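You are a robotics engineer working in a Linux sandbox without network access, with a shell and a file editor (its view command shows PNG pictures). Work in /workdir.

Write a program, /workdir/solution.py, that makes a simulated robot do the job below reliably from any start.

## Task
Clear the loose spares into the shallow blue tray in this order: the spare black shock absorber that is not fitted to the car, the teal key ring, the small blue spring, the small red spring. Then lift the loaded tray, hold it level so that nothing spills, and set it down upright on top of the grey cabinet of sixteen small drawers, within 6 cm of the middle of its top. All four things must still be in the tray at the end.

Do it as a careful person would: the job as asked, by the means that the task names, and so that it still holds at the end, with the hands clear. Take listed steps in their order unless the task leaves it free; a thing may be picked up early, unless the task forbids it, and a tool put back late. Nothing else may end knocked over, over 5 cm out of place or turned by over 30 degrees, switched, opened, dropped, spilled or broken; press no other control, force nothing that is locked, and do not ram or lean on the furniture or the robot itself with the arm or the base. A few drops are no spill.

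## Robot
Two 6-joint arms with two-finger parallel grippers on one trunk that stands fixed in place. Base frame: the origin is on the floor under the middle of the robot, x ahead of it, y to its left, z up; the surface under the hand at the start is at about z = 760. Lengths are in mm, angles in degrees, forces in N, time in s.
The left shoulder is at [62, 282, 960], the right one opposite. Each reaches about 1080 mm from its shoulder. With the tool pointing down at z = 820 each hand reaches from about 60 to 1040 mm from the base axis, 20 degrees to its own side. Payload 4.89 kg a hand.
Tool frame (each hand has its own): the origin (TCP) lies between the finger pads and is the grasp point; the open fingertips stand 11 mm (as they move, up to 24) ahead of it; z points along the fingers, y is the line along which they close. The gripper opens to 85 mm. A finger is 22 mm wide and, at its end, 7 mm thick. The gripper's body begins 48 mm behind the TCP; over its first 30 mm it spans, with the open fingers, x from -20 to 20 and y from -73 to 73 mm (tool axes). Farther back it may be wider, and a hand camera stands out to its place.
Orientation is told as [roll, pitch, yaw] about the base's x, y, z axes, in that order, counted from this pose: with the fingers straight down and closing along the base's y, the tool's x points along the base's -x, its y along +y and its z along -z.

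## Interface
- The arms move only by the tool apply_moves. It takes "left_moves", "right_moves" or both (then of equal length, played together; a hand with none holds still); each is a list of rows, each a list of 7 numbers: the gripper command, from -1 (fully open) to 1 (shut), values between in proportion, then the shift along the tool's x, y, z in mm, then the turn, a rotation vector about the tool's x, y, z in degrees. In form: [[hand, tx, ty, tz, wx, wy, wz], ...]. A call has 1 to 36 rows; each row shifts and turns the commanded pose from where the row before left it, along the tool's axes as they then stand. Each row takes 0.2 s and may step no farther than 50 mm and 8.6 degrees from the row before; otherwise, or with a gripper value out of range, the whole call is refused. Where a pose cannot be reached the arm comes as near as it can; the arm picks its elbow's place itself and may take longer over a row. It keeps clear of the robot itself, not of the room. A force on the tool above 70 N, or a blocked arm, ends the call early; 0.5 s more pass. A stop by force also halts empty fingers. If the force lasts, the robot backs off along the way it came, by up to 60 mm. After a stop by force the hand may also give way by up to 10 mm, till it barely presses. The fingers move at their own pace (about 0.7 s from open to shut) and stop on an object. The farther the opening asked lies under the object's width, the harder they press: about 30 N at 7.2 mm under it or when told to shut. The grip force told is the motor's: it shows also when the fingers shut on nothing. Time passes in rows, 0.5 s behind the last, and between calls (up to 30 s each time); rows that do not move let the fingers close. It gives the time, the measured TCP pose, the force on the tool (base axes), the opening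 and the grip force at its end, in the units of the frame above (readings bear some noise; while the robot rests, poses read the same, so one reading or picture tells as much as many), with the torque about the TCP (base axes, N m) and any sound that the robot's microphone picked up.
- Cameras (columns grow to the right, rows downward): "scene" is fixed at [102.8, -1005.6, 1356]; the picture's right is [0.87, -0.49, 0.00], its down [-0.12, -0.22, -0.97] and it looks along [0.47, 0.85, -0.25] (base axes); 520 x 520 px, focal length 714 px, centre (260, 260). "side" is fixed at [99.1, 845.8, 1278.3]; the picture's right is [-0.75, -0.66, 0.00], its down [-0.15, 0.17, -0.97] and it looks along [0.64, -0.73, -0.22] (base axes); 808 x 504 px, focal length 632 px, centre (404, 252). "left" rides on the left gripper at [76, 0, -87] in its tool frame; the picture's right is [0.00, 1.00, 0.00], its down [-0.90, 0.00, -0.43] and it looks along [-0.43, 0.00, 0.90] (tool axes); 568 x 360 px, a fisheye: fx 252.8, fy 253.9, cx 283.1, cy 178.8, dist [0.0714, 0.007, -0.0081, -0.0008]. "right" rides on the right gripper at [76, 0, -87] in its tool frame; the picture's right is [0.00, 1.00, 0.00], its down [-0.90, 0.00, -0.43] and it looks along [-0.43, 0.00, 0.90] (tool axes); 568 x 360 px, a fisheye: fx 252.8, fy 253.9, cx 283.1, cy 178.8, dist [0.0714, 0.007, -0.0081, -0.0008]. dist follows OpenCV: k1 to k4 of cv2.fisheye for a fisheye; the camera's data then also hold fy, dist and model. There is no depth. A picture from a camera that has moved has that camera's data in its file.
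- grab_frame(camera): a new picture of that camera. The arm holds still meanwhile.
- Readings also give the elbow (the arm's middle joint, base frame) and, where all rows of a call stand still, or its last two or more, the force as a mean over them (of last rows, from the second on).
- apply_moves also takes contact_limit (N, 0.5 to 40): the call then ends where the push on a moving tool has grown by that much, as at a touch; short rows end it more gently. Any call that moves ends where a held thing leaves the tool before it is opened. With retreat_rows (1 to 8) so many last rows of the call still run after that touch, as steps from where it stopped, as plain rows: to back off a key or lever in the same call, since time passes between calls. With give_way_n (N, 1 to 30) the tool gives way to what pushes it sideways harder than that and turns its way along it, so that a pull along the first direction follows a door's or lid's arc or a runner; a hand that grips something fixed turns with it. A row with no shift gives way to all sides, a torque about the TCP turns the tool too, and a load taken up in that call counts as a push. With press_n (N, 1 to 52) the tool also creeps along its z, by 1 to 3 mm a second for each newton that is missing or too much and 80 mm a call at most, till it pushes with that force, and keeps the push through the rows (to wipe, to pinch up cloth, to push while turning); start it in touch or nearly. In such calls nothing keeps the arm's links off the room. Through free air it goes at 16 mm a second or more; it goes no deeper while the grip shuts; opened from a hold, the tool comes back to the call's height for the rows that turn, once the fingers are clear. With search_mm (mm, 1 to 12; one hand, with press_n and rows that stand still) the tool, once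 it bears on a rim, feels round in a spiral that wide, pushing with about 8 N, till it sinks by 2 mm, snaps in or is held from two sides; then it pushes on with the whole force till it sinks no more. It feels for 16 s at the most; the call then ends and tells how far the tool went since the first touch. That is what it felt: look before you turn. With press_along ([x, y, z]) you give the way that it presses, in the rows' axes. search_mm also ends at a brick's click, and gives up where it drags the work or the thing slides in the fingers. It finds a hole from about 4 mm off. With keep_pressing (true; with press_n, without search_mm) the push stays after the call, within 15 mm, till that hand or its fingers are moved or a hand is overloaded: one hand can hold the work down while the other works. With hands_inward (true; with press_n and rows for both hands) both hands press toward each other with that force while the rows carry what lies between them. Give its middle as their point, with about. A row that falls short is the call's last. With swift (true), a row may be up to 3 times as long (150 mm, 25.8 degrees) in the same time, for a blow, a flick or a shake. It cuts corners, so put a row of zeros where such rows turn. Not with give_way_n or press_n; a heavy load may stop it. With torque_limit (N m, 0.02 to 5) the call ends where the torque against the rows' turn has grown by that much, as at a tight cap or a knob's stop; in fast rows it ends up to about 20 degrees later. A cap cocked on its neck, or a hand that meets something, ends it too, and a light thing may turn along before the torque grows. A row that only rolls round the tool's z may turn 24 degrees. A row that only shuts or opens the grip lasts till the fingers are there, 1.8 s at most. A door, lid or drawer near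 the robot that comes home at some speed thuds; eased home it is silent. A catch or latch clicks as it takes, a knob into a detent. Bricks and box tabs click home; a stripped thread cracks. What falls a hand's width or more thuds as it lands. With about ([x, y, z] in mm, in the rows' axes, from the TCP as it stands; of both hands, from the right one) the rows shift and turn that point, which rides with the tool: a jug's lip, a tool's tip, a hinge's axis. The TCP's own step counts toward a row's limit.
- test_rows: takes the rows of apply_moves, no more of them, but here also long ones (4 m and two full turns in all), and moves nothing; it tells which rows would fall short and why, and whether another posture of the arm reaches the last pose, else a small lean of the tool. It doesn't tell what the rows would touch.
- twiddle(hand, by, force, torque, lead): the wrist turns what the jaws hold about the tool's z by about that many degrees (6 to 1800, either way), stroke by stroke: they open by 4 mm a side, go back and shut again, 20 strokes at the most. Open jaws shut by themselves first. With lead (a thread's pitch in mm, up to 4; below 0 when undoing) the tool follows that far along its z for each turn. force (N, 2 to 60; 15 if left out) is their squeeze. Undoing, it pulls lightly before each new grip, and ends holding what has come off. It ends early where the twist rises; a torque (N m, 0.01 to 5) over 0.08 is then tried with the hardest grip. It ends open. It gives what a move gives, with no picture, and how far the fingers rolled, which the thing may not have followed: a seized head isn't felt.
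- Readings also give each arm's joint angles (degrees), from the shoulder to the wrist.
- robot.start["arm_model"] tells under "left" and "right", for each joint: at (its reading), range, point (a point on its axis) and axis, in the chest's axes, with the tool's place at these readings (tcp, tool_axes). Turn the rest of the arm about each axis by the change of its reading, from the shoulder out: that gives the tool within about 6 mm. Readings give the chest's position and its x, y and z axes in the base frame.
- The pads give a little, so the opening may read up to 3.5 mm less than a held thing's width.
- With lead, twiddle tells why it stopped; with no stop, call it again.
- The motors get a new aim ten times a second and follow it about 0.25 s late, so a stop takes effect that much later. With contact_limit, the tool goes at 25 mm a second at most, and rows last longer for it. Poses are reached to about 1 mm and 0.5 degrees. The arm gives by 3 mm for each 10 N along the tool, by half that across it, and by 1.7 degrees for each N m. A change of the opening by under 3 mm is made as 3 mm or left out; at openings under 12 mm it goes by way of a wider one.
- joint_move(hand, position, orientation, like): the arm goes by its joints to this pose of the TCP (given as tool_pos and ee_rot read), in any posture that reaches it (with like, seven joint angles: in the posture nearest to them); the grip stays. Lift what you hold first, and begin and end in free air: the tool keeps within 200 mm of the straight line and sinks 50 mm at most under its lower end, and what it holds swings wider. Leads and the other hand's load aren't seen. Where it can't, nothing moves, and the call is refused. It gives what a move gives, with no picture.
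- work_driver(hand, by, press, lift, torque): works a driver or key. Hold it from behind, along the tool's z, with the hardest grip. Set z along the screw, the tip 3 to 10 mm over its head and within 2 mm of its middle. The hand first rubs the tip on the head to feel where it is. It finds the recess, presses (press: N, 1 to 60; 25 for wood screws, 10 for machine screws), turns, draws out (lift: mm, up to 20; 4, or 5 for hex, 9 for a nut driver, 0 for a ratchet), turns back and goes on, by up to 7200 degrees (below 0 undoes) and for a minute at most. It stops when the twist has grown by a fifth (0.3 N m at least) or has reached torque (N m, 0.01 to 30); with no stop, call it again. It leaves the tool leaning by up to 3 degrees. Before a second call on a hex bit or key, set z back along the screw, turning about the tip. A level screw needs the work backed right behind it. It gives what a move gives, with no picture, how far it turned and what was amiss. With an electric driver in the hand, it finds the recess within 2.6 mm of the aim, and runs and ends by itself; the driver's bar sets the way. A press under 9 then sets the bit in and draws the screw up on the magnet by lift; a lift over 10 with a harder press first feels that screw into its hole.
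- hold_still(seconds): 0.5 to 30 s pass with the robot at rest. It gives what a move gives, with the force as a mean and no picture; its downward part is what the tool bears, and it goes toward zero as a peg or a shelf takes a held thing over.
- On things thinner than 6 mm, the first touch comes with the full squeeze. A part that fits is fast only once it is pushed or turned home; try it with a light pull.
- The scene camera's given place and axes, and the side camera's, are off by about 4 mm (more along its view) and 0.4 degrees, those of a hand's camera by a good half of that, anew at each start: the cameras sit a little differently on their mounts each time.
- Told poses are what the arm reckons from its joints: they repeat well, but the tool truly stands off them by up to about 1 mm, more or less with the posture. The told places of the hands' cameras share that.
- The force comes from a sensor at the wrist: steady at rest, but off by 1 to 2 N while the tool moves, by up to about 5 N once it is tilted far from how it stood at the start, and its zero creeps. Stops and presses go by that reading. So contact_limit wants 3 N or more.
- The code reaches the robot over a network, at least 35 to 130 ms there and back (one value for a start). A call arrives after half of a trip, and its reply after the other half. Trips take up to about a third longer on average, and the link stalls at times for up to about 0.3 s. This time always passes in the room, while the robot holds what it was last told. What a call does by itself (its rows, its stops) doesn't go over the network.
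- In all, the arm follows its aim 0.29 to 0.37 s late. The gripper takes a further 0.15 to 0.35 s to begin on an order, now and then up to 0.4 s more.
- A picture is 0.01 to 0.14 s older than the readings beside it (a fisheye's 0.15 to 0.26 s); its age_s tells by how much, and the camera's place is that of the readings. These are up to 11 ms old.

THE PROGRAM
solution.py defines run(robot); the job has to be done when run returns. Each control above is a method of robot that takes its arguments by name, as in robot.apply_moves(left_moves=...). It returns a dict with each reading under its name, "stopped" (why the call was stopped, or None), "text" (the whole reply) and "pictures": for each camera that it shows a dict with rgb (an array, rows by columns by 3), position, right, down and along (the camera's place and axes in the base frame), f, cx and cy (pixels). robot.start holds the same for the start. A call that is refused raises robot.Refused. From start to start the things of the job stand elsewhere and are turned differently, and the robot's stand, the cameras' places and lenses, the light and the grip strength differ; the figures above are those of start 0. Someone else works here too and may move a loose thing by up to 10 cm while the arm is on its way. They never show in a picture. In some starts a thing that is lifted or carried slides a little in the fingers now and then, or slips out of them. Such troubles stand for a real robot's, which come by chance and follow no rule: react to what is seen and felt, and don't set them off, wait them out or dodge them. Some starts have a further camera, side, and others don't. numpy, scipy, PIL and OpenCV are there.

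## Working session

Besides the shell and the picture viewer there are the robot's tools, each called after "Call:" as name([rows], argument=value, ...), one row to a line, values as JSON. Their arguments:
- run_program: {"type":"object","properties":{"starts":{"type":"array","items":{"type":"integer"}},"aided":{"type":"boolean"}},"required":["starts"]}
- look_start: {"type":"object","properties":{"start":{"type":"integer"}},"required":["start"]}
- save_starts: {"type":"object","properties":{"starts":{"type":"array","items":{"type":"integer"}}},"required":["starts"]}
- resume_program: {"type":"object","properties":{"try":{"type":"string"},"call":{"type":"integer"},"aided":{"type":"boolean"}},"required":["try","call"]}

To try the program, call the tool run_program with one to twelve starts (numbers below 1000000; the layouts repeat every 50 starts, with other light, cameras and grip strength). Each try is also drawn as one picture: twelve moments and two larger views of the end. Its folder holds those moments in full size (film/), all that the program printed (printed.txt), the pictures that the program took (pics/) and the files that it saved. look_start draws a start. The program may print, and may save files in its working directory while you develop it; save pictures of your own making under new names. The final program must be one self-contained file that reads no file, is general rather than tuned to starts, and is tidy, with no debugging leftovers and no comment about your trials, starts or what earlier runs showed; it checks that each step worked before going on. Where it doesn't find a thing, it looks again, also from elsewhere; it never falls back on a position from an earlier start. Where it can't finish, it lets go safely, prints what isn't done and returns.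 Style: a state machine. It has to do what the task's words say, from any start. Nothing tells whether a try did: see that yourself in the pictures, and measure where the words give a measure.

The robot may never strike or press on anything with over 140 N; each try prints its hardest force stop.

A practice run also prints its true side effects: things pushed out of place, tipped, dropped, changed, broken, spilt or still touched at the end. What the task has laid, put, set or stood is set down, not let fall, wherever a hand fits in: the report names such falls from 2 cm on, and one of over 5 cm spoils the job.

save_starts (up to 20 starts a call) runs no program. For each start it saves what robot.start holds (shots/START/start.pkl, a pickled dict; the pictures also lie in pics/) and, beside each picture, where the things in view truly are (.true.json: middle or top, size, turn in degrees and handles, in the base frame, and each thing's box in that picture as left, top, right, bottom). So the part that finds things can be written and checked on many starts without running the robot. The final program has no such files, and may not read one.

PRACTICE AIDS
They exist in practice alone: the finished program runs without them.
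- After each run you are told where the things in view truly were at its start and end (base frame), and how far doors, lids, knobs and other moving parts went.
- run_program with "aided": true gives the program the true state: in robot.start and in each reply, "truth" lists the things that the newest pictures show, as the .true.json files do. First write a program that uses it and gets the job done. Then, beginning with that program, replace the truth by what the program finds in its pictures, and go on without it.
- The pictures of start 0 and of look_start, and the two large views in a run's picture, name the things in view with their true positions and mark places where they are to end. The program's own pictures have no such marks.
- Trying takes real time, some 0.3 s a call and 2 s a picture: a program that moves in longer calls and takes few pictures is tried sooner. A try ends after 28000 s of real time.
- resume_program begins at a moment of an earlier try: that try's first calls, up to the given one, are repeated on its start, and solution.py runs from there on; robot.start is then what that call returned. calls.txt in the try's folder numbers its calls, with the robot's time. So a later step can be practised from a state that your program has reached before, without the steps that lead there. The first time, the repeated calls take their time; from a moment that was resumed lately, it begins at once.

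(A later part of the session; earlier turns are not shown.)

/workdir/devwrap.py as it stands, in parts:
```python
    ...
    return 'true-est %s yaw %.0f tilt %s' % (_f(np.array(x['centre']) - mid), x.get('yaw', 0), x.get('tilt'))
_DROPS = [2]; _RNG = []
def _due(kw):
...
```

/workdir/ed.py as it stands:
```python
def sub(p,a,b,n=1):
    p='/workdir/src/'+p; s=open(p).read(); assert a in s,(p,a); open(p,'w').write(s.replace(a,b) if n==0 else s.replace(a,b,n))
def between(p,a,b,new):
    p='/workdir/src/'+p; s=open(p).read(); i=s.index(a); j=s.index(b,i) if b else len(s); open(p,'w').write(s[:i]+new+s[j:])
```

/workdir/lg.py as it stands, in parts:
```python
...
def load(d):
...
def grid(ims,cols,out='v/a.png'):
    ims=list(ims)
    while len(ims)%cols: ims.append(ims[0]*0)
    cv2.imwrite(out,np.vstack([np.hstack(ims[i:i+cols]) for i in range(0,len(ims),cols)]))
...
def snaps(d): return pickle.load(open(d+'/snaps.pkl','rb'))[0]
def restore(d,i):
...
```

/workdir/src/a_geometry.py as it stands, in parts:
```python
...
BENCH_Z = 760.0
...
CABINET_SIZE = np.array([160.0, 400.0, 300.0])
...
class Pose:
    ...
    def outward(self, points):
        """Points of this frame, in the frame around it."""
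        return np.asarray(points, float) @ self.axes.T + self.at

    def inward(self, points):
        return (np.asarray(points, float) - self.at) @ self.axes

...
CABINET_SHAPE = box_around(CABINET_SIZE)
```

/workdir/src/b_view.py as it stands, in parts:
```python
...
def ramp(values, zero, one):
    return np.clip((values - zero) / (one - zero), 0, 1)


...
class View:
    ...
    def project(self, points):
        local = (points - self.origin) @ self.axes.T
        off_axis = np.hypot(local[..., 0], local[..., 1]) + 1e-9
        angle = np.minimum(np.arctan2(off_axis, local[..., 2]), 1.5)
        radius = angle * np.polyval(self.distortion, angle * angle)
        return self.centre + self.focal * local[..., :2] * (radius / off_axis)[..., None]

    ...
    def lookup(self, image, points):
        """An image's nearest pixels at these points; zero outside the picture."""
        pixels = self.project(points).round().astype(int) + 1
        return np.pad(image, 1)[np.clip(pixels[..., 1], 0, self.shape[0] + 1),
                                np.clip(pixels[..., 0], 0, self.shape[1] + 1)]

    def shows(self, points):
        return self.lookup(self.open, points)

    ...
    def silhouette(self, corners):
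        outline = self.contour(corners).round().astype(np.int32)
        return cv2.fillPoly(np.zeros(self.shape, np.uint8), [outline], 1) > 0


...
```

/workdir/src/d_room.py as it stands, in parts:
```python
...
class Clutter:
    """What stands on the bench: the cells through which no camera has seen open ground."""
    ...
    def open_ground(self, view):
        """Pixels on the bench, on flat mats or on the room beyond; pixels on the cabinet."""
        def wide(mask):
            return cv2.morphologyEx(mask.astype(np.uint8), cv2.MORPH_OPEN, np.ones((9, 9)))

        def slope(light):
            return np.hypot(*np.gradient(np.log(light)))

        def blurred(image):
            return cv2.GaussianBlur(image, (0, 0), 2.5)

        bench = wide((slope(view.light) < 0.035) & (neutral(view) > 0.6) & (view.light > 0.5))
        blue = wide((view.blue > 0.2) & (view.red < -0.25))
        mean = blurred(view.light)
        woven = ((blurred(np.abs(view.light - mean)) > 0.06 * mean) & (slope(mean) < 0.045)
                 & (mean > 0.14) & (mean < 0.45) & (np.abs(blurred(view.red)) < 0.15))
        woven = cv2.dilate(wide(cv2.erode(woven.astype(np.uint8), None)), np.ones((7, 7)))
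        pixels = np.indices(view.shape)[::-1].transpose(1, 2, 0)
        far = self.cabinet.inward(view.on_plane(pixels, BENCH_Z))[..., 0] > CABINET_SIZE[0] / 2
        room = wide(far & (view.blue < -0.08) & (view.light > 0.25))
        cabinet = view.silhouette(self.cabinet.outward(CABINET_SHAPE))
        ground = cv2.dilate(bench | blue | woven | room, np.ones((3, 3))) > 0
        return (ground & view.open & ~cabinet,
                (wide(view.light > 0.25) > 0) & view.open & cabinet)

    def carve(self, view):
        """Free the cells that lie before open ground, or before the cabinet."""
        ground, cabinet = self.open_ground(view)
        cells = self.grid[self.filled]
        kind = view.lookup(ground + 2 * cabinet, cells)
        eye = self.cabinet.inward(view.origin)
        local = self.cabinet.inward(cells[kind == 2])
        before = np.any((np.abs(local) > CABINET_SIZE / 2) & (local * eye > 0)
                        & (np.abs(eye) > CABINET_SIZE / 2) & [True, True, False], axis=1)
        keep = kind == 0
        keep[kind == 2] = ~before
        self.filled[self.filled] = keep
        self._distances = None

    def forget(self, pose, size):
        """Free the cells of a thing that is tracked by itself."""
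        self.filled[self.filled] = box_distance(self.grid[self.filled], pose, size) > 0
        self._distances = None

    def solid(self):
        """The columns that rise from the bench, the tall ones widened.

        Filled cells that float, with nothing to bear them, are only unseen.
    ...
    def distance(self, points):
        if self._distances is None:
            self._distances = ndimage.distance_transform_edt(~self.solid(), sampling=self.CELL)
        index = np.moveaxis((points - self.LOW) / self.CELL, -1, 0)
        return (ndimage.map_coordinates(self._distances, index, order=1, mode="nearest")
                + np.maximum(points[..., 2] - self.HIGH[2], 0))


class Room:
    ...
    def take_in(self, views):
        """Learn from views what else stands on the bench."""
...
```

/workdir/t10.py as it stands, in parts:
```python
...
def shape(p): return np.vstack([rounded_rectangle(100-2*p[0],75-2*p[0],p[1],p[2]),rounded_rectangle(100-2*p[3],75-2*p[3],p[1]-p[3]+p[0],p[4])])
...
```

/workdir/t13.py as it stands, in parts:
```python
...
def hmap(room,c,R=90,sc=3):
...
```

```bash
cd /workdir; cat src/c_find.py
```

```text
# ---------------------------------------------------------------- the cabinet and the tray

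def neutral(view):
    """How surely a pixel has the hue of the bench, which the grey cabinet shares."""
    return (ramp(np.abs(view.red + 0.02), 0.17, 0.09)
            * ramp(view.blue, -0.26, -0.06) * ramp(view.blue, 0.22, 0.12))


def cabinet_corners(values):
    return Pose.level([values[0], values[1], BENCH_Z], values[2]).outward(CABINET_SHAPE)


def fit_cabinet(views, guess):
    """Refine the cabinet's pose on its outline, or return None."""
    layers = [(view, 1.5 * neutral(view) * ramp(view.light, 1.0, 0.25), view.open, cabinet_corners)
              for view in views if view.shows(guess.outward(CABINET_SHAPE)).sum() > 1]
    (x, y, yaw), share = fit_outline(layers, [*guess.at[:2], guess.yaw], (10, 6, 4, 3, 3))
    return Pose.level([x, y, BENCH_Z], yaw) if share > 0.6 else None


def find_cabinet(views):
    """The cabinet's pose (origin under its middle, x from front to back), or None."""
    gains = [((neutral(view) * ramp(view.light, 0.1, 0.2) * ramp(view.light, 0.8, 0.6) - 0.45)
              * view.open)[2::4, 2::4] for view in views]

    def grey_covered(values):
        total = 0.0
        for view, gain in zip(views, gains):
            pixels = (view.contour(cabinet_corners(values), spacing=0.15) / 4).astype(np.int32)
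            total += gain[cv2.fillPoly(np.zeros(gain.shape, np.uint8), [pixels], 1) > 0].sum()
        return total

    best = max(product(range(700, 1200, 40), range(-400, 640, 40), (0,)), key=grey_covered)
    for step in (16, 6):
        best = max((np.add(best, np.multiply(move, (step, step, step / 3)))
                    for move in product((-2, -1, 0, 1, 2), repeat=3)), key=grey_covered)
    return fit_cabinet(views, Pose.level([*best[:2], BENCH_Z], best[2]))


def ground_grid(low, high, step, z):
    xs, ys = np.arange(low[0], high[0], step), np.arange(low[1], high[1], step)
    return np.stack(np.meshgrid(xs, ys, [z], indexing="ij"), -1)[:, :, 0]


def best_match(images, templates, step, reach, yaws):
    """The score, grid index and yaw at which weighted regions best fit gridded images.

    templates(x, y) gives one weight array for each image, in the thing's own axes.
    """
    offsets = np.arange(-int(reach / step), int(reach / step) + 1) * step
    x, y = np.meshgrid(offsets, offsets, indexing="ij")
    best = (-np.inf, None, None)
    for yaw in yaws:
        cos, sin = np.cos(np.radians(yaw)), np.sin(np.radians(yaw))
        scores = sum(cv2.filter2D(image.astype(np.float32), -1, weights.astype(np.float32),
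                                  borderType=cv2.BORDER_CONSTANT)
                     for image, weights in zip(images, templates(cos * x + sin * y,
                                                                 cos * y - sin * x)))
        if scores.max() > best[0]:
            best = (scores.max(), np.unravel_index(scores.argmax(), scores.shape), yaw)
    return best


def tray_blue(view):
    return ramp(view.blue, 0.26, 0.36) * ramp(view.red, -0.15, -0.3) * (view.light > 0.12)


def fit_tray(views, guess, free=(0, 1, 5), reaches=(12, 8, 5, 3, 3)):
    """Refine a tray pose on its outline; free lists which of x, y, z and the turns may change."""
    def moved(values):
        change = np.zeros(6)
        change[list(free)] = values
        spin = Rotation.from_rotvec(change[3:], degrees=True).as_matrix()
        return guess @ Pose(change[:3], spin)

    layers = [(view, view.blueness, view.open, lambda values: moved(values).outward(TRAY_SHAPE))
              for view in views]
    values, share = fit_outline(layers, np.zeros(len(free)), reaches, stiffness=0.02)
    return moved(values) if share > 0.65 else None


def fit_standing_tray(views, guess):
    """Refine a level tray pose; it stays level and as high unless the views belie that."""
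    tray = fit_tray(views, guess, free=range(6), reaches=(20, 12, 8, 5, 3, 3))
    if tray is not None and tray.tilt > 4:
        return tray
    tray = fit_tray(views, guess, free=(0, 1, 2, 5))
    if tray is None or abs(tray.at[2] - guess.at[2]) > 8:
        return tray
    return fit_tray(views, Pose.level([*tray.at[:2], guess.at[2]], tray.yaw), reaches=(5, 3, 3))


def find_tray(views, low, high, z=BENCH_Z):
    """The pose of the tray (origin under its middle, x along it) standing near z, or None."""
    def template(x, y):
        beyond = np.maximum(np.abs(x) - TRAY_SIZE[0] / 2, np.abs(y) - TRAY_SIZE[1] / 2)
        inside, around = beyond < 0, (beyond > 4) & (beyond < 16)
        return [inside / inside.sum() - around / around.sum()]

    grid = ground_grid(low, high, 3.0, z + 12)
    shown = sum(view.shows(grid) for view in views)
    blue = sum(view.lookup(tray_blue(view) * view.open, grid) for view in views)
    score, index, yaw = best_match([blue / np.maximum(shown, 1)], template, 3.0, 90,
                                   range(0, 180, 6))
    if score < 0.35:
        return None
    guess = Pose.level([*grid[index][:2], z], yaw)
    views = [view for view in views if view.lookup(tray_blue(view) * view.open,
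                                                   guess.outward(TRAY_SHAPE * 0.8)).mean() > 0.4]
    return fit_standing_tray(views, guess)


# ---------------------------------------------------------------- the spares

@dataclass(frozen=True)
class Spare:
    """A loose part. Its frame has x along its length when it lies."""
    name: str
    kind: str
    length: float
    width: float
    height: float
    tint: object
    spread: tuple

    @property
    def size(self):
        return np.array([self.length, self.width, self.height], float)


SHOCK = Spare("shock absorber", "shock", 62, 18, 16,
              lambda v: np.minimum(v.red + v.blue, 2.5 * v.blue + 0.1) / 2 * (v.light < 0.6),
              (2.0, 8.5, 4.0, 15.0))
KEY_RING = Spare("key ring", "fob", 44, 17, 7,
                 lambda v: (-v.red - 2.5 * np.abs(v.blue + 0.06)) * v.light / 1.5,
                 (2.0, 7.0, 4.0, 13.0))
BLUE_SPRING = Spare("blue spring", "spring", 24, 14, 14,
                    lambda v: (v.blue + 0.8 * np.minimum(v.red, 0) - 2 * np.maximum(v.red, 0)),
                    (2.5, 7.0, 3.5, 10.0))
RED_SPRING = Spare("red spring", "spring", 24, 14, 14,
                   lambda v: 0.7 * (v.red - 1.2 * np.abs(v.blue)),
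                   (2.5, 7.0, 3.5, 10.0))
SPARES = (SHOCK, KEY_RING, BLUE_SPRING, RED_SPRING)


@dataclass
class Sighting:
    """A patch of a spare's colour in one view."""
    view: View
    ray: np.ndarray
    covariance: np.ndarray
    yaw: float
    score: float

    def at_height(self, z):
        return self.view.origin + self.ray * (z - self.view.origin[2]) / self.ray[2]

    def miss(self, point):
        return np.linalg.norm(np.cross(point - self.view.origin, self.ray))


def sightings(view, spare, z):
    """Patches that have the spare's colour and size if they lie at about this height."""
    tint = np.maximum(spare.tint(view), 0) * view.open * (view.light > 0.07)
    smooth = cv2.GaussianBlur(tint.astype(np.float32), (0, 0), 1.0)
    scale = view.focal[0] / max(view.origin[2] - z, 100)
    gap = 2 * int(1.5 * scale) + 1
    mask = cv2.morphologyEx((smooth > 0.05).astype(np.uint8), cv2.MORPH_CLOSE,
                            np.ones((gap, gap), np.uint8))
    labels, _ = ndimage.label(mask)
    plain = np.maximum(neutral(view) * (view.light > 0.45), tray_blue(view))
    found = []
    for label, (rows, columns) in enumerate(ndimage.find_objects(labels), 1):
        pad = int(4 + 4 * scale)
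        window = (slice(max(rows.start - pad, 0), rows.stop + pad),
                  slice(max(columns.start - pad, 0), columns.stop + pad))
        patch = labels[window] == label
        if not 12 <= patch.sum() <= 20000 or smooth[window][patch].max() < 0.075:
            continue
        distance = ndimage.distance_transform_edt(~patch)
        if not view.open[window][distance < 2].all():
            continue
        weights = tint[window][patch] + 1e-6
        rays = view.rays(np.argwhere(patch)[:, ::-1] + [window[1].start, window[0].start])
        ray = unit(weights @ rays)
        if ray[2] > -0.35:
            continue
        reach = (z - view.origin[2]) / ray[2]
        covariance = np.cov(rays.T * reach, aweights=weights)
        thin, long = np.sqrt(np.linalg.eigvalsh(covariance)[1:])
        if not (spare.spread[0] < thin < spare.spread[1]
                and spare.spread[2] < long < spare.spread[3]):
            continue
        ground = rays[:, :2] / rays[:, 2:]
        yaw = heading(np.linalg.eigh(np.cov(ground.T, aweights=weights))[1][:, 1])
        around = (distance > 2) & (distance <= pad) & view.open[window]
        sighting = Sighting(view, ray, covariance, yaw, plain[window][around].mean())
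        if spare.kind == "shock":
            sighting = match_shock(sighting, z)
        elif spare.kind == "spring" and view.light[window][patch].mean() < 0.36:
            continue
        if sighting.score > 0.3:
            found.append(sighting)
    return found


def band(x, y, near, far, inner, outer):
    """Weights that average over near < x < far and inner < |y| < outer."""
    region = (ramp(np.abs(x - (near + far) / 2), (far - near + 1) / 2, (far - near - 1) / 2)
              * ramp(np.abs(y), outer + 0.5, outer - 0.5) * (np.abs(y) >= inner))
    return region / region.sum()


def shock_colours(view, pose):
    """How well the colours along a pose are the shock's: bronze cap, purple body, brass rod."""
    grid = ground_grid((-32, -18), (33, 19), 1.0, 0)
    x, y = grid[..., 0], grid[..., 1]
    pixels = view.project(pose.outward(grid))
    light, red, blue = (sample(image, pixels) for image in (view.light, view.red, view.blue))
    purple = ramp(red, 0.15, 0.35) * ramp(blue, 0, 0.12)
    bronze = ramp(red, 0.03, 0.08) * ramp(red, 0.3, 0.2) * ramp(blue, 0, -0.05) * (light < 0.55)
    brass = ramp(blue, -0.12, -0.3) * ramp(red, 0.35, 0.2)
    body_only = (band(x, y, -8, 10, 0, 4) - band(x, y, -23, -15, 0, 5)
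                 - band(x, y, 17, 30, 0, 5) - band(x, y, -12, 14, 10, 16))
    return np.sum(0.5 * purple * body_only + 0.3 * bronze * band(x, y, -22, -16, 0, 4)
                  + 0.4 * brass * band(x, y, 18, 31, 0, 4))


def match_shock(sighting, z):
    """Refine a purple patch on the shock absorber's shape, and score it by shape and colours."""
    def template(x, y):
        dark = (band(x, y, -24, 14, 0, 8.5) - 0.7 * band(x, y, -24, 12, 9.5, 15)
                - 0.15 * band(x, y, -32, -25, 6, 12) - 0.15 * band(x, y, -38, -32, 0, 8))
        return [0.7 * dark, 0.5 * (band(x, y, -13, 14, 0, 7) - band(x, y, -24, -14, 0, 8))]

    view, middle = sighting.view, sighting.at_height(z)
    grid = ground_grid(middle - 48, middle + 48, 1.0, z)
    pixels = view.project(grid)
    images = [sample(ramp(view.light, 0.75, 0.35), pixels, 0.5),
              sample(ramp(SHOCK.tint(view), 0.04, 0.16), pixels)]
    yaw = best_match(images, template, 1.0, 40, range(0, 360, 12))[2]
    score, index, yaw = best_match(images, template, 1.0, 40, range(yaw - 10, yaw + 11, 2))
    score += shock_colours(view, Pose.level(grid[index], yaw)) - 0.8
    return replace(sighting, ray=unit(grid[index] - view.origin), yaw=yaw, score=score)


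def meet(group, z, trust=0.02):
    """The point nearest to the rays of some sightings, drawn lightly toward the height z."""
    matrix, vector = trust * np.outer(UP, UP), trust * z * UP
    for sighting in group:
        across = np.eye(3) - np.outer(sighting.ray, sighting.ray)
        matrix, vector = matrix + across, vector + across @ sighting.view.origin
    return np.linalg.solve(matrix, vector)


def candidates(views, spare, z):
    """Places that several views agree on, the best first, as (score, point, sightings)."""
    pool = [sighting for view in views for sighting in sightings(view, spare, z)]
    found = []
    while pool:
        groups = []
        for seed, lift in product(pool, (-8, 0, 8, 16)):
            point = seed.at_height(z + lift)
            group = [s for s in pool if s.miss(point) < 7]
            groups.append((sum(s.score for s in group), group))
        score, group = max(groups, key=lambda entry: entry[0])
        pool = [s for s in pool if not any(s is member for member in group)]
        found.append((score, meet(group, z), group))
    return found


@dataclass
class Place:
    """Where a spare is: a level pose under its middle, and its extent along that pose's axes."""
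    pose: Pose
    size: np.ndarray

    @property
    def middle(self):
        return self.pose.at + UP * self.size[2] / 2

    @property
    def upright(self):
        return self.size[2] > self.size[0]


def spring_axis(group):
    """The axis, upright or level, that best explains the spread of a spring's patches."""
    def misfit(axis):
        along = np.outer(axis, axis)
        model = 48.0 * along + 21.0 * (np.eye(3) - along)
        total = 0.0
        for sighting in group:
            across = np.eye(3) - np.outer(sighting.ray, sighting.ray)
            error = across @ model @ across - sighting.covariance
            total += np.sum((error - np.trace(error) / 2 * across) ** 2)
        return total

    return min([UP] + [turned(UP, yaw)[:, 0] for yaw in range(0, 180, 6)], key=misfit)


def ring_side(group, middle, yaw):
    """The fob's yaw, turned so that its x axis points to the brass ring."""
    def brass(direction):
        patch = Pose.level(middle, direction).outward(ground_grid((20, -14), (38, 14), 1.0, -2))
        return sum(s.view.lookup((s.view.blue < -0.2) & s.view.open, patch).sum() for s in group)

    return max((yaw, yaw + 180), key=brass)


def place_of(spare, group, z):
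    """A spare's place from sightings of it; z is a guess at the height of its middle."""
    middle = meet(group, z, trust=0.002)
    size = spare.size
    if spare.kind == "spring":
        axis = spring_axis(group)
        yaw = heading(axis)
        size = size[::-1] if axis[2] else size
    else:
        steep = np.array([s.ray[2] ** 4 for s in group])
        yaw = np.degrees(np.angle(steep @ np.exp(2j * np.radians([s.yaw for s in group])))) / 2
        yaw = ring_side(group, middle, yaw) if spare.kind == "fob" else yaw
    ground = middle[2] - size[2] / 2
    if ground < BENCH_Z + 4:
        ground = BENCH_Z
        middle = meet(group, ground + size[2] / 2, trust=10)
    return Place(Pose.level([*middle[:2], ground], yaw), size)


def spares_in_tray(view, tray):
    """The spares that show against the tray's blue, each with its pose in the tray's frame."""
    def shock(x, y):
        return [0.6 * band(x, y, -24, 14, 0, 6) + 0.4 * band(x, y, -31, 31, 0, 2)
                - 0.3 * band(x, y, -20, 20, 11, 15)]

    def fob(x, y):
        return [band(x, y, -17, 17, 0, 5) - 0.5 * band(x, y, -17, 17, 10, 13)]

    def spring(x, y):
        return [(np.hypot(x, y) < 8) / 200]

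    grid = ground_grid(TRAY_WALL - TRAY_SIZE / 2, TRAY_SIZE / 2 - TRAY_WALL, 1.0, TRAY_FLOOR + 8)
    pixels = view.project(tray.outward(grid))
    red, blue = (sample(image, pixels) for image in (view.red, view.blue))
    red, blue = red - np.median(red), blue - np.median(blue)
    looks = {SHOCK: (ramp(red, 0.2, 0.5), shock, 0.6),
             KEY_RING: (ramp(blue, -0.15, -0.3) * ramp(red, 0.1, -0.1), fob, 0.35),
             RED_SPRING: (ramp(red + 0.5 * np.minimum(blue, 0), 0.45, 0.8), spring, 0.15),
             BLUE_SPRING: (ramp(blue + 0.7 * np.minimum(red, 0.2), 0.08, 0.2), spring, 0.11)}
    unclaimed, found = view.shows(tray.outward(grid)), {}
    for spare, (image, template, least) in looks.items():
        yaws = (0,) if spare.kind == "spring" else range(0, 360, 4)
        score, index, yaw = best_match([image * unclaimed], template, 1.0, 34, yaws)
        if score > least:
            found[spare] = Pose.level([*grid[index][:2], TRAY_FLOOR], yaw)
        if spare is SHOCK and spare in found:
            for size in ((52, 21, 20), (72, 12, 20)):
                unclaimed &= box_distance(grid, found[spare], size) > 0
        if spare is RED_SPRING:
            unclaimed &= ~ndimage.binary_dilation(image * unclaimed > 0.4, iterations=4)
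    return found
```

```bash
cd /workdir; cat lg.py ed.py t13.py t31.py su.sh lo.sh; ls runs | tail -40
```

```text
from dev import *
def load(d):
    L=pickle.load(open(d+'/log.pkl','rb')); V=[]
    mount={}
    for e in L: mount[e['hand']]=e['mount']
    for e in L:
        v=View(e['picture'],Pose(*e['tool']),e['opening'],mount[e['hand']],e['white']); v.rgb=e['picture']['rgb']; v.e=e; v.truth={}
        for t in e['truth'] or []: v.truth.setdefault(t['name'],[]).append(t)
        V.append(v)
    return V
def show(d,idx,cols=2,sc=1.0,out='v/a.png',crop=None):
    L=pickle.load(open(d+'/log.pkl','rb')); ims=[]
    for i in idx:
        im=L[i]['picture']['rgb']
        if crop: im=im[crop[1]:crop[3],crop[0]:crop[2]]
        im=cv2.resize(np.ascontiguousarray(im[:,:,::-1]),None,fx=sc,fy=sc,interpolation=cv2.INTER_CUBIC if sc>1 else cv2.INTER_AREA)
        cv2.putText(im,'%d %s'%(i,L[i]['state']),(4,14),0,0.45,(0,255,255),1); ims.append(im)
    grid(ims,cols,out)
def grid(ims,cols,out='v/a.png'):
    ims=list(ims)
    while len(ims)%cols: ims.append(ims[0]*0)
    cv2.imwrite(out,np.vstack([np.hstack(ims[i:i+cols]) for i in range(0,len(ims),cols)]))
import types
def snaps(d): return pickle.load(open(d+'/snaps.pkl','rb'))[0]
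def restore(d,i):
    S,st=pickle.load(open(d+'/snaps.pkl','rb')); s=S[i]; job=Job(types.SimpleNamespace(start=st)); r=job.room; P=lambda p: None if p is None else Pose(*p)
    by={x.name:x for x in SPARES}
    r.cabinet=P(s['cabinet']); r.tray=P(s['tray'])
    if s['filled'] is not None:
        r.clutter=Clutter(r.cabinet); f=r.clutter.filled; r.clutter.filled=np.unpackbits(s['filled'])[:f.size].reshape(f.shape).astype(bool)
    r.spares={by[k]:Place(P(p),z) for k,(p,z) in s['spares'].items()}; r.contents={by[k]:Place(P(p),z) for k,(p,z) in s['contents'].items()}
    for a,(p,o,l) in zip(job.arms,s['arms']): a.pose=P(p); a.opening=a.asked_opening=o; a.load=l and Load(P(l[0]),l[1],l[2])
    job.spare=by.get(s['spare']); job.extra=s['extra']
    return job
def desc(p):
    R = turned(UP, -p.yaw) @ p.axes
    if p.axes[2, 2] > 0: return '%s yaw %.1f tilt %.1f' % (p.at, p.yaw, np.degrees(np.arccos(min(1, p.axes[2, 2]))))
    return '%s yaw %.0f pitch %.0f roll %.0f' % (p.at, wrapped(p.yaw + 180), -np.degrees(np.arcsin(R[2, 0])), np.degrees(np.arcsin(R[1, 2])))
def heights(room,c,r=16,step=2):
    C=room.clutter;C.distance(np.zeros((1,3)));solid=C._distances==0
    H=np.where(solid.any(2),solid.sum(2)*5-1,0)
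    i,j=((c[:2]-C.LOW[:2])/5).round().astype(int)
    for a in range(i+r,i-r-1,-step): print(' '.join('%3d'%H[a,b] if H[a,b] else '  .' for b in range(j+r,j-r-1,-step)))
if __name__=='__main__':
    a=sys.argv; show(a[1],eval(a[2]),int(a[3]),float(a[4]),crop=eval(a[5]) if len(a)>5 else None)
def sub(p,a,b,n=1):
    p='/workdir/src/'+p; s=open(p).read(); assert a in s,(p,a); open(p,'w').write(s.replace(a,b) if n==0 else s.replace(a,b,n))
def between(p,a,b,new):
    p='/workdir/src/'+p; s=open(p).read(); i=s.index(a); j=s.index(b,i) if b else len(s); open(p,'w').write(s[:i]+new+s[j:])
from lg import *
def rebuild(d,upto,V=None):
    V=V or load(d); S=snaps(d); job=restore(d,upto); r=job.room; r.clutter=Clutter(r.cabinet); done=0
    for k in range(len(S)):
        if k>upto: break
        if S[k]['filled'] is None or S[k]['n']<=done: continue
        vs=[v for v in V[done:S[k]['n']] if v.e['state'] in('find_cabinet','scan_bench','locate')]; done=S[k]['n']
        if vs:
            j=restore(d,k).room; j.clutter=r.clutter; j.take_in(vs)
    return job
def hmap(room,c,R=90,sc=3):
    C=room.clutter;C.distance(np.zeros((1,3)));solid=C._distances==0
    H=np.pad(np.where(solid.any(2),solid.sum(2)*5-1,0),50); i,j=((c[:2]-C.LOW[:2])/5).round().astype(int)+50; n=R//5
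    h=H[i-n:i+n+1,j-n:j+n+1][::-1,::-1]; im=cv2.applyColorMap(np.clip(h*1.3,0,255).astype(np.uint8),cv2.COLORMAP_JET); im[h==0]=255
    im=cv2.resize(im,None,fx=5*sc,fy=5*sc,interpolation=cv2.INTER_NEAREST); o=C.LOW[:2]+(np.array([i,j])-50+n+0.5)*5
    P=lambda p:(int((o[1]-p[1])*sc),int((o[0]-p[0])*sc))
    for s,p in room.spares.items(): cv2.polylines(im,[np.array([P(q) for q in p.pose.outward(box_around(p.size))[[0,2,6,4]]])],True,(0,0,0),1)
    for pose,size in ((room.tray,TRAY_SIZE),(room.cabinet,CABINET_SIZE)):
        if pose: cv2.polylines(im,[np.array([P(q) for q in pose.outward(box_around(size))[[0,2,6,4]]])],True,(0,0,0),1)
    return im,P
if __name__=='__main__':
  ims=[]
  for d,dy in (('runs/013_start1',0),('runs/013_start13',-50)):
    S=snaps(d); picks=[k for k,s in enumerate(S) if s['tag']=='pick']; V=load(d)
    for job in (restore(d,picks[0]),restore(d,picks[2]),rebuild(d,picks[2],V)):
        im,P=hmap(job.room,np.array([900,-170+dy])); cv2.line(im,P((877,-143+dy)),P((925,-182+dy)),(0,0,255),1); ims.append(im)
  grid(ims,3)
from t13 import *
import os
def first(d):
    V=load(d); S=snaps(d); k=[i for i,s in enumerate(S) if s['filled'] is not None][0]
    job=restore(d,k); vs=[v for v in V[:S[k]['n']]]
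    T={}
    for v in V:
        for t in v.e['truth'] or []:
            if t['name']=='hex driver': T[tuple(np.round(np.array(t['centre'][:2])/10))]=t['centre']
            if t['name']=='tool stand': st=t
    return job,vs,np.array(list(T.values())),st
RUNS=['019_start53','019_start54','019_start58','019_start63','019_start66','019_start72','017_start50','017_start67','017_start60','017_start26','017_start28','018_start55']
if __name__=='__main__':
    ims=[]
    for d in RUNS:
        job,vs,tips,st=first('runs/'+d); r=job.room; old=r.clutter.distance(tips+[0,0,70]); t=time.time()
        r.clutter=Clutter(r.cabinet); r.take_in(vs); new=r.clutter.distance(tips+[0,0,70])
        H=(r.clutter._distances==0).sum(2)*5
        print(d,'old',old.round(),'new',new.round(),'tall area',(H[:110]>60).sum(),(H[110:]>60).sum(),'%.1fs'%(time.time()-t))
        im,P=hmap(r,np.array([780,-150]),330,1)
        for q in tips: cv2.circle(im,P(q),2,(255,255,255),-1)
        ims.append(cv2.resize(im,None,fx=0.45,fy=0.45,interpolation=cv2.INTER_AREA))
    grid(ims,4)
#!/bin/bash
cd /workdir; python su.py "$@" | sed -E 's/ the (shock absorber|key ring)//g; s/something is in the way of/BLOCKED/g; s/does not show under the hand/NOSHOW/g; s/is not where it was/GONE/g; s/lose_load is not in the hand/LOST/g; s/STOP\(the held thing left[^)]*\)/LEFT/g'
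#!/bin/bash
# lo.sh run start from-pattern [to-pattern]: compact log
sed -n "/${3:-noted tray}/,/${4:-XXXX}/p" /workdir/runs/$(printf %03d $1)_start$2/log.txt | grep -v "^== choose" | grep -Ev "look [0-9]+ [lr] $" | sed -E 's/stopped in row ([0-9]+) \((left|right) hand\): /STOP\1 /; s/the force on the tool changed.*/touch/; s/apply //; s/^ +/ /' | cut -c1-${W:-170}
014_start15
014_start16
014_start7
014_start8
014_start9
015_start15
015_start18
015_start20
015_start21
015_start22
015_start23
015_start24
015_start8
016_start0
017_start25
017_start26
017_start27
017_start28
017_start29
017_start50
017_start60
017_start64
017_start67
017_start70
018_start52
018_start55
018_start56
018_start61
018_start62
018_start64
018_start69
018_start71
019_start53
019_start54
019_start56
019_start58
019_start61
019_start63
019_start66
019_start72
```

```bash
cd /workdir; cat dev.py; cat > t31.py <<'E'
from t13 import *
import os
def first(d):
    V=load(d); S=snaps(d); k=[i for i,s in enumerate(S) if s['filled'] is not None][0]
    job=restore(d,k); vs=[v for v in V[:S[k]['n']]]
    T={}
    for v in V:
        for t in v.e['truth'] or []:
            if t['name']=='hex driver': T[tuple(np.round(np.array(t['centre'][:2])/10))]=t['centre']
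    return job,vs,np.array(list(T.values()))
RUNS=['019_start53','019_start54','019_start58','019_start63','019_start66','019_start72','017_start50','017_start67','017_start60','017_start26','017_start28','018_start55']
if __name__=='__main__':
    ims=[]
    for d in RUNS:
        job,vs,tips=first('runs/'+d); r=job.room
        if not len(tips): print(d,'none'); continue
        old=r.clutter.distance(tips+[0,0,70]); t=time.time()
        r.clutter=Clutter(r.cabinet); r.take_in(vs); new=r.clutter.distance(tips+[0,0,70])
        H=(r.clutter._distances==0).sum(2)*5
        print(d,'old',old.round(),'new',new.round(),'tall area',(H[:110]>60).sum(),(H[110:]>60).sum(),'%.1fs'%(time.time()-t), (tips.mean(0)-r.cabinet.at).round())
        im,P=hmap(r,np.array([780,-150]),330,1)
        for q in tips: cv2.circle(im,P(q),2,(255,255,255),-1)
        ims.append(cv2.resize(im,None,fx=0.45,fy=0.45,interpolation=cv2.INTER_AREA))
    grid(ims,4)
E
python t31.py
```

```text
import glob,pickle,sys,time
src=''.join(open(f).read() for f in sorted(glob.glob('/workdir/src/*.py')))
exec(compile(src,'solution','exec'))
np.set_printoptions(precision=2,suppress=True,linewidth=200)
def rpose(r,h): return Pose(np.array(r[h+'_tool_pos'],float),Rotation.from_euler('xyz',r[h+'_ee_rot'],degrees=True).as_matrix()@FINGERS_DOWN)
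def load_survey(d,mount=None):
    L=pickle.load(open(d+'/log.pkl','rb'));V={};T={};w={}
    for tag,h,p,r,truth in L:
        v=View(p,rpose(r,h),r[h+'_gripper_width'],np.zeros(3) if mount is None else mount[h],w.get(h)); w.setdefault(h,v.white); v.rgb=p['rgb']; v.hand=h
        V[tag if tag!='park' else 'P'+h[0]]=v
        for t in truth:
            T[t['name']+(str(t['centre']) if 'spring' in t['name'] else '')]=t
    return V,T
019_start53 old [32. 15. 46. 10. 31. 51. 57. 30. 51. 61. 52. 26. 22. 32. 47. 65.] new [32. 15. 46. 10. 31. 51. 57. 30. 51. 61. 52. 26. 22. 32. 47. 65.] tall area 4572 5237 1.6s [  53. -420.   90.]
019_start54 old [24. 10. 42. 28. 40. 56. 57.] new [24. 10. 42. 28. 40. 56. 57.] tall area 4363 5213 1.5s [  47. -436.   89.]
019_start58 old [60. 56. 46. 16. 36. 10. 27.] new [60. 56. 46. 16. 36. 10. 27.] tall area 5283 5434 1.6s [  49. -438.   89.]
019_start63 old [47. 44. 38.  4. 20. 26. 10.] new [47. 44. 38.  4. 20. 26. 10.] tall area 4704 5531 1.6s [  44. -435.   89.]
019_start66 old [46. 44. 38. 13. 23. 30. 12.] new [46. 44. 38. 13. 23. 30. 12.] tall area 4966 5784 1.6s [  45. -436.   89.]
019_start72 old [12.  6. 24. 43. 30. 42. 45.] new [12.  6. 24. 43. 30. 42. 45.] tall area 3206 4531 1.5s [  47. -436.   89.]
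017_start50 old [ 4. 19. 36. 45. 34. 41. 46.] new [ 4. 19. 36. 45. 34. 41. 46.] tall area 3165 4578 1.5s [  49. -435.   89.]
017_start67 old [11. 28.  4. 20. 39. 44. 47.] new [11. 28.  4. 20. 39. 44. 47.] tall area 3110 4539 1.4s [  47. -433.   89.]
017_start60 old [23. 36. 51. 55. 51. 57. 55. 33. 43. 55. 62. 61.] new [23. 36. 51. 55. 51. 57. 55. 33. 43. 55. 62. 61.] tall area 3581 4858 1.5s [  58. -428.   89.]
017_start26 old [47. 53. 32. 12. 31.  1. 15.] new [47. 53. 32. 12. 31.  1. 15.] tall area 5069 5366 1.6s [  45. -437.   89.]
017_start28 old [27. 10. 45. 20. 38. 54. 57.] new [27. 10. 45. 20. 38. 54. 57.] tall area 4459 5342 1.6s [  47. -437.   89.]
018_start55 old [24. 36. 48. 51.  1. 18. 38.] new [24. 36. 48. 51.  1. 18. 38.] tall area 3408 4811 1.5s [  50. -437.   89.]
```

View /workdir/start0/pics/000_side.png

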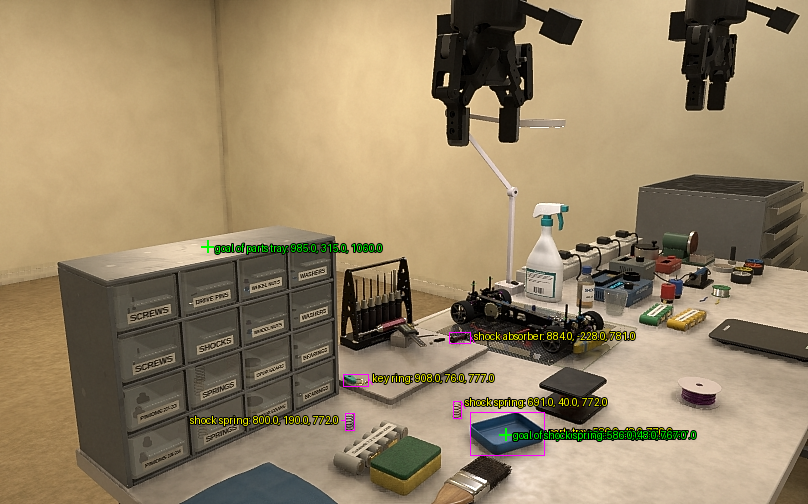

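View /workdir/v/a.png

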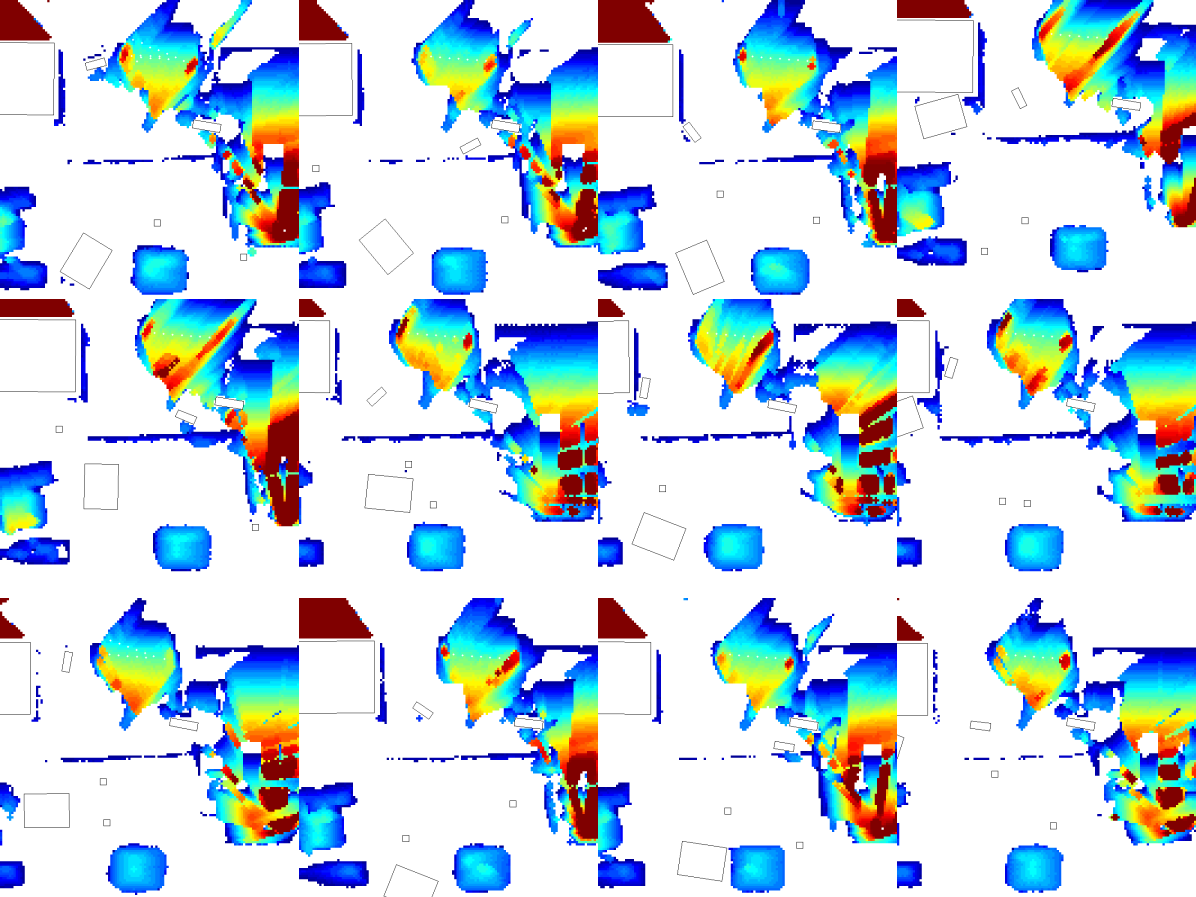

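```bash
cd /workdir; cat > t32.py <<'E'
from t31 import *
d='runs/'+sys.argv[1]
job,vs,tips=first(d); r=job.room; C=Clutter(r.cabinet)
c=r.cabinet.at
bar=np.array([[c[0]+49,c[1]+y,z] for y in range(-500,-364,5) for z in (945,)],float)
tp=np.array([[c[0]+50,c[1]+y,z] for y in range(-478,-370,20) for z in (915,)],float)
ims=[]
for i,v in enumerate(vs):
    g,cab=C.open_ground(v)
    a=v.lookup(g,bar); b=v.lookup(g,tp)
    print(i,v.origin.round(),v.shows(bar).sum(),a.sum(),b.sum())
    if v.shows(bar).sum()>10:
        im=np.ascontiguousarray(v.rgb[:,:,::-1]).copy(); im[g]=im[g]*0.6+np.array([0,100,0])
        p=v.project(bar).mean(0).astype(int); S=3
        im=cv2.resize(im,None,fx=S,fy=S,interpolation=cv2.INTER_NEAREST)
        for q in v.project(bar): cv2.circle(im,tuple(((q+.5)*S).astype(int).tolist()),1,(0,0,255),-1)
        im=np.pad(im,((150,150),(190,190),(0,0)))[p[1]*S:p[1]*S+300,p[0]*S:p[0]*S+380].copy()
        if im.shape[:2]==(300,380): cv2.putText(im,str(i),(4,14),0,0.5,(0,255,255),1); ims.append(im)
grid(ims,3)
E
python t32.py 019_start53
```

```text
0 [ 306. -377. 1288.] 0 0 0
1 [ 307.  379. 1281.] 0 0 0
2 [ 409.  199. 1309.] 5 5 1
3 [ 608.  249. 1309.] 28 28 6
4 [ 537.  416. 1081.] 0 0 0
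5 [ 719.  302. 1061.] 0 0 0
6 [ 676.   -2. 1020.] 0 0 6
7 [ 619.   94. 1061.] 0 0 1
8 [ 376.   98. 1081.] 0 0 0
9 [ 355. -298. 1086.] 0 0 0
10 [ 586. -451. 1029.] 0 0 0
11 [ 702. -212. 1003.] 0 0 0
12 [ 762. -171. 1047.] 0 0 0
13 [ 617. -275. 1067.] 0 0 0
```

View /workdir/v/a.png

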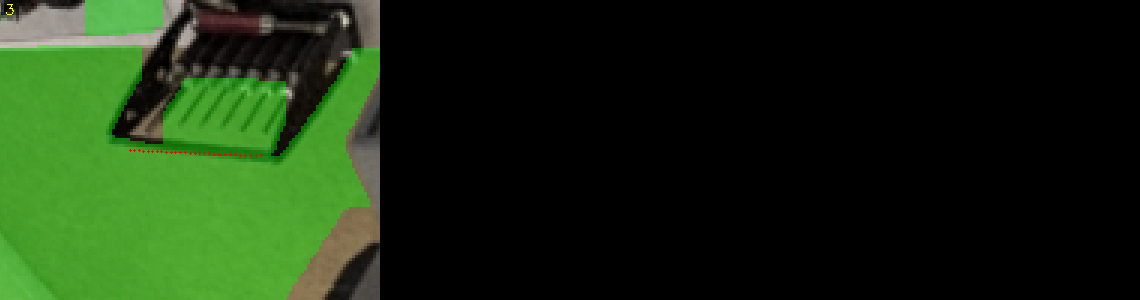

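```bash
cd /workdir; rm -rf src_old4; cp -r src src_old4; sed -i 's/^_DROPS = \[2\]/_DROPS = [0]/' devwrap.py; python - <<'E'
from ed import *
sub('d_room.py',"room = wide(far & (view.blue < -0.08) & (view.light > 0.25))","room = wide(far & (view.blue < -0.08) & (view.light > 0.25) & (slope(view.light) < 0.06))")
between('d_room.py','    def carve(self, view):','    def forget','''    def carve(self, view):
        """Free the cells that lie before open ground, or before the cabinet.

        High cells need open ground all round them, so that thin uprights and bars are kept.
        """
        ground, cabinet = self.open_ground(view)
        cells = self.grid[self.filled]
        behind = view.silhouette(self.cabinet.outward(CABINET_SHAPE * 1.04))
        pixels_clear = view.lookup(ndimage.distance_transform_edt(ground | behind | ~view.open), cells)
        clear = pixels_clear * np.linalg.norm(cells - view.origin, axis=1) / view.focal[0]
        kind = view.lookup(ground + 2 * cabinet, cells)
        kind[clear < 14 * ramp(cells[:, 2] - BENCH_Z, 70, 130)] = 0
        eye = self.cabinet.inward(view.origin)
        local = self.cabinet.inward(cells[kind == 2])
        before = np.any((np.abs(local) > CABINET_SIZE / 2) & (local * eye > 0)
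                        & (np.abs(eye) > CABINET_SIZE / 2) & [True, True, False], axis=1)
        keep = kind == 0
        keep[kind == 2] = ~before
        self.filled[self.filled] = keep
        self._distances = None

''')
E
python t31.py
```

```text
019_start53 old [32. 15. 46. 10. 31. 51. 57. 30. 51. 61. 52. 26. 22. 32. 47. 65.] new [0. 0. 0. 0. 0. 0. 0. 0. 0. 0. 0. 0. 0. 0. 0. 0.] tall area 4572 6885 2.6s [  53. -420.   90.]
019_start54 old [24. 10. 42. 28. 40. 56. 57.] new [0. 0. 0. 0. 0. 0. 0.] tall area 4363 6584 2.7s [  47. -436.   89.]
019_start58 old [60. 56. 46. 16. 36. 10. 27.] new [0. 0. 0. 0. 0. 0. 0.] tall area 5283 6738 2.8s [  49. -438.   89.]
019_start63 old [47. 44. 38.  4. 20. 26. 10.] new [0. 0. 0. 0. 0. 0. 0.] tall area 4704 6788 2.6s [  44. -435.   89.]
019_start66 old [46. 44. 38. 13. 23. 30. 12.] new [0. 0. 0. 0. 0. 0. 0.] tall area 4966 7105 2.6s [  45. -436.   89.]
019_start72 old [12.  6. 24. 43. 30. 42. 45.] new [0. 0. 0. 0. 0. 0. 0.] tall area 3208 5468 2.4s [  47. -436.   89.]
017_start50 old [ 4. 19. 36. 45. 34. 41. 46.] new [0. 0. 0. 0. 0. 0. 0.] tall area 3165 5749 2.4s [  49. -435.   89.]
017_start67 old [11. 28.  4. 20. 39. 44. 47.] new [0. 0. 0. 0. 0. 0. 0.] tall area 3111 5559 2.4s [  47. -433.   89.]
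017_start60 old [23. 36. 51. 55. 51. 57. 55. 33. 43. 55. 62. 61.] new [0. 0. 0. 0. 0. 0. 0. 0. 0. 0. 0. 0.] tall area 3581 5589 2.5s [  58. -428.   89.]
017_start26 old [47. 53. 32. 12. 31.  1. 15.] new [0. 0. 0. 0. 0. 0. 0.] tall area 5070 6692 2.6s [  45. -437.   89.]
017_start28 old [27. 10. 45. 20. 38. 54. 57.] new [0. 0. 0. 0. 0. 0. 0.] tall area 4459 6780 2.6s [  47. -437.   89.]
018_start55 old [24. 36. 48. 51.  1. 18. 38.] new [0. 0. 0. 0. 0. 0. 0.] tall area 3409 5747 2.5s [  50. -437.   89.]
```

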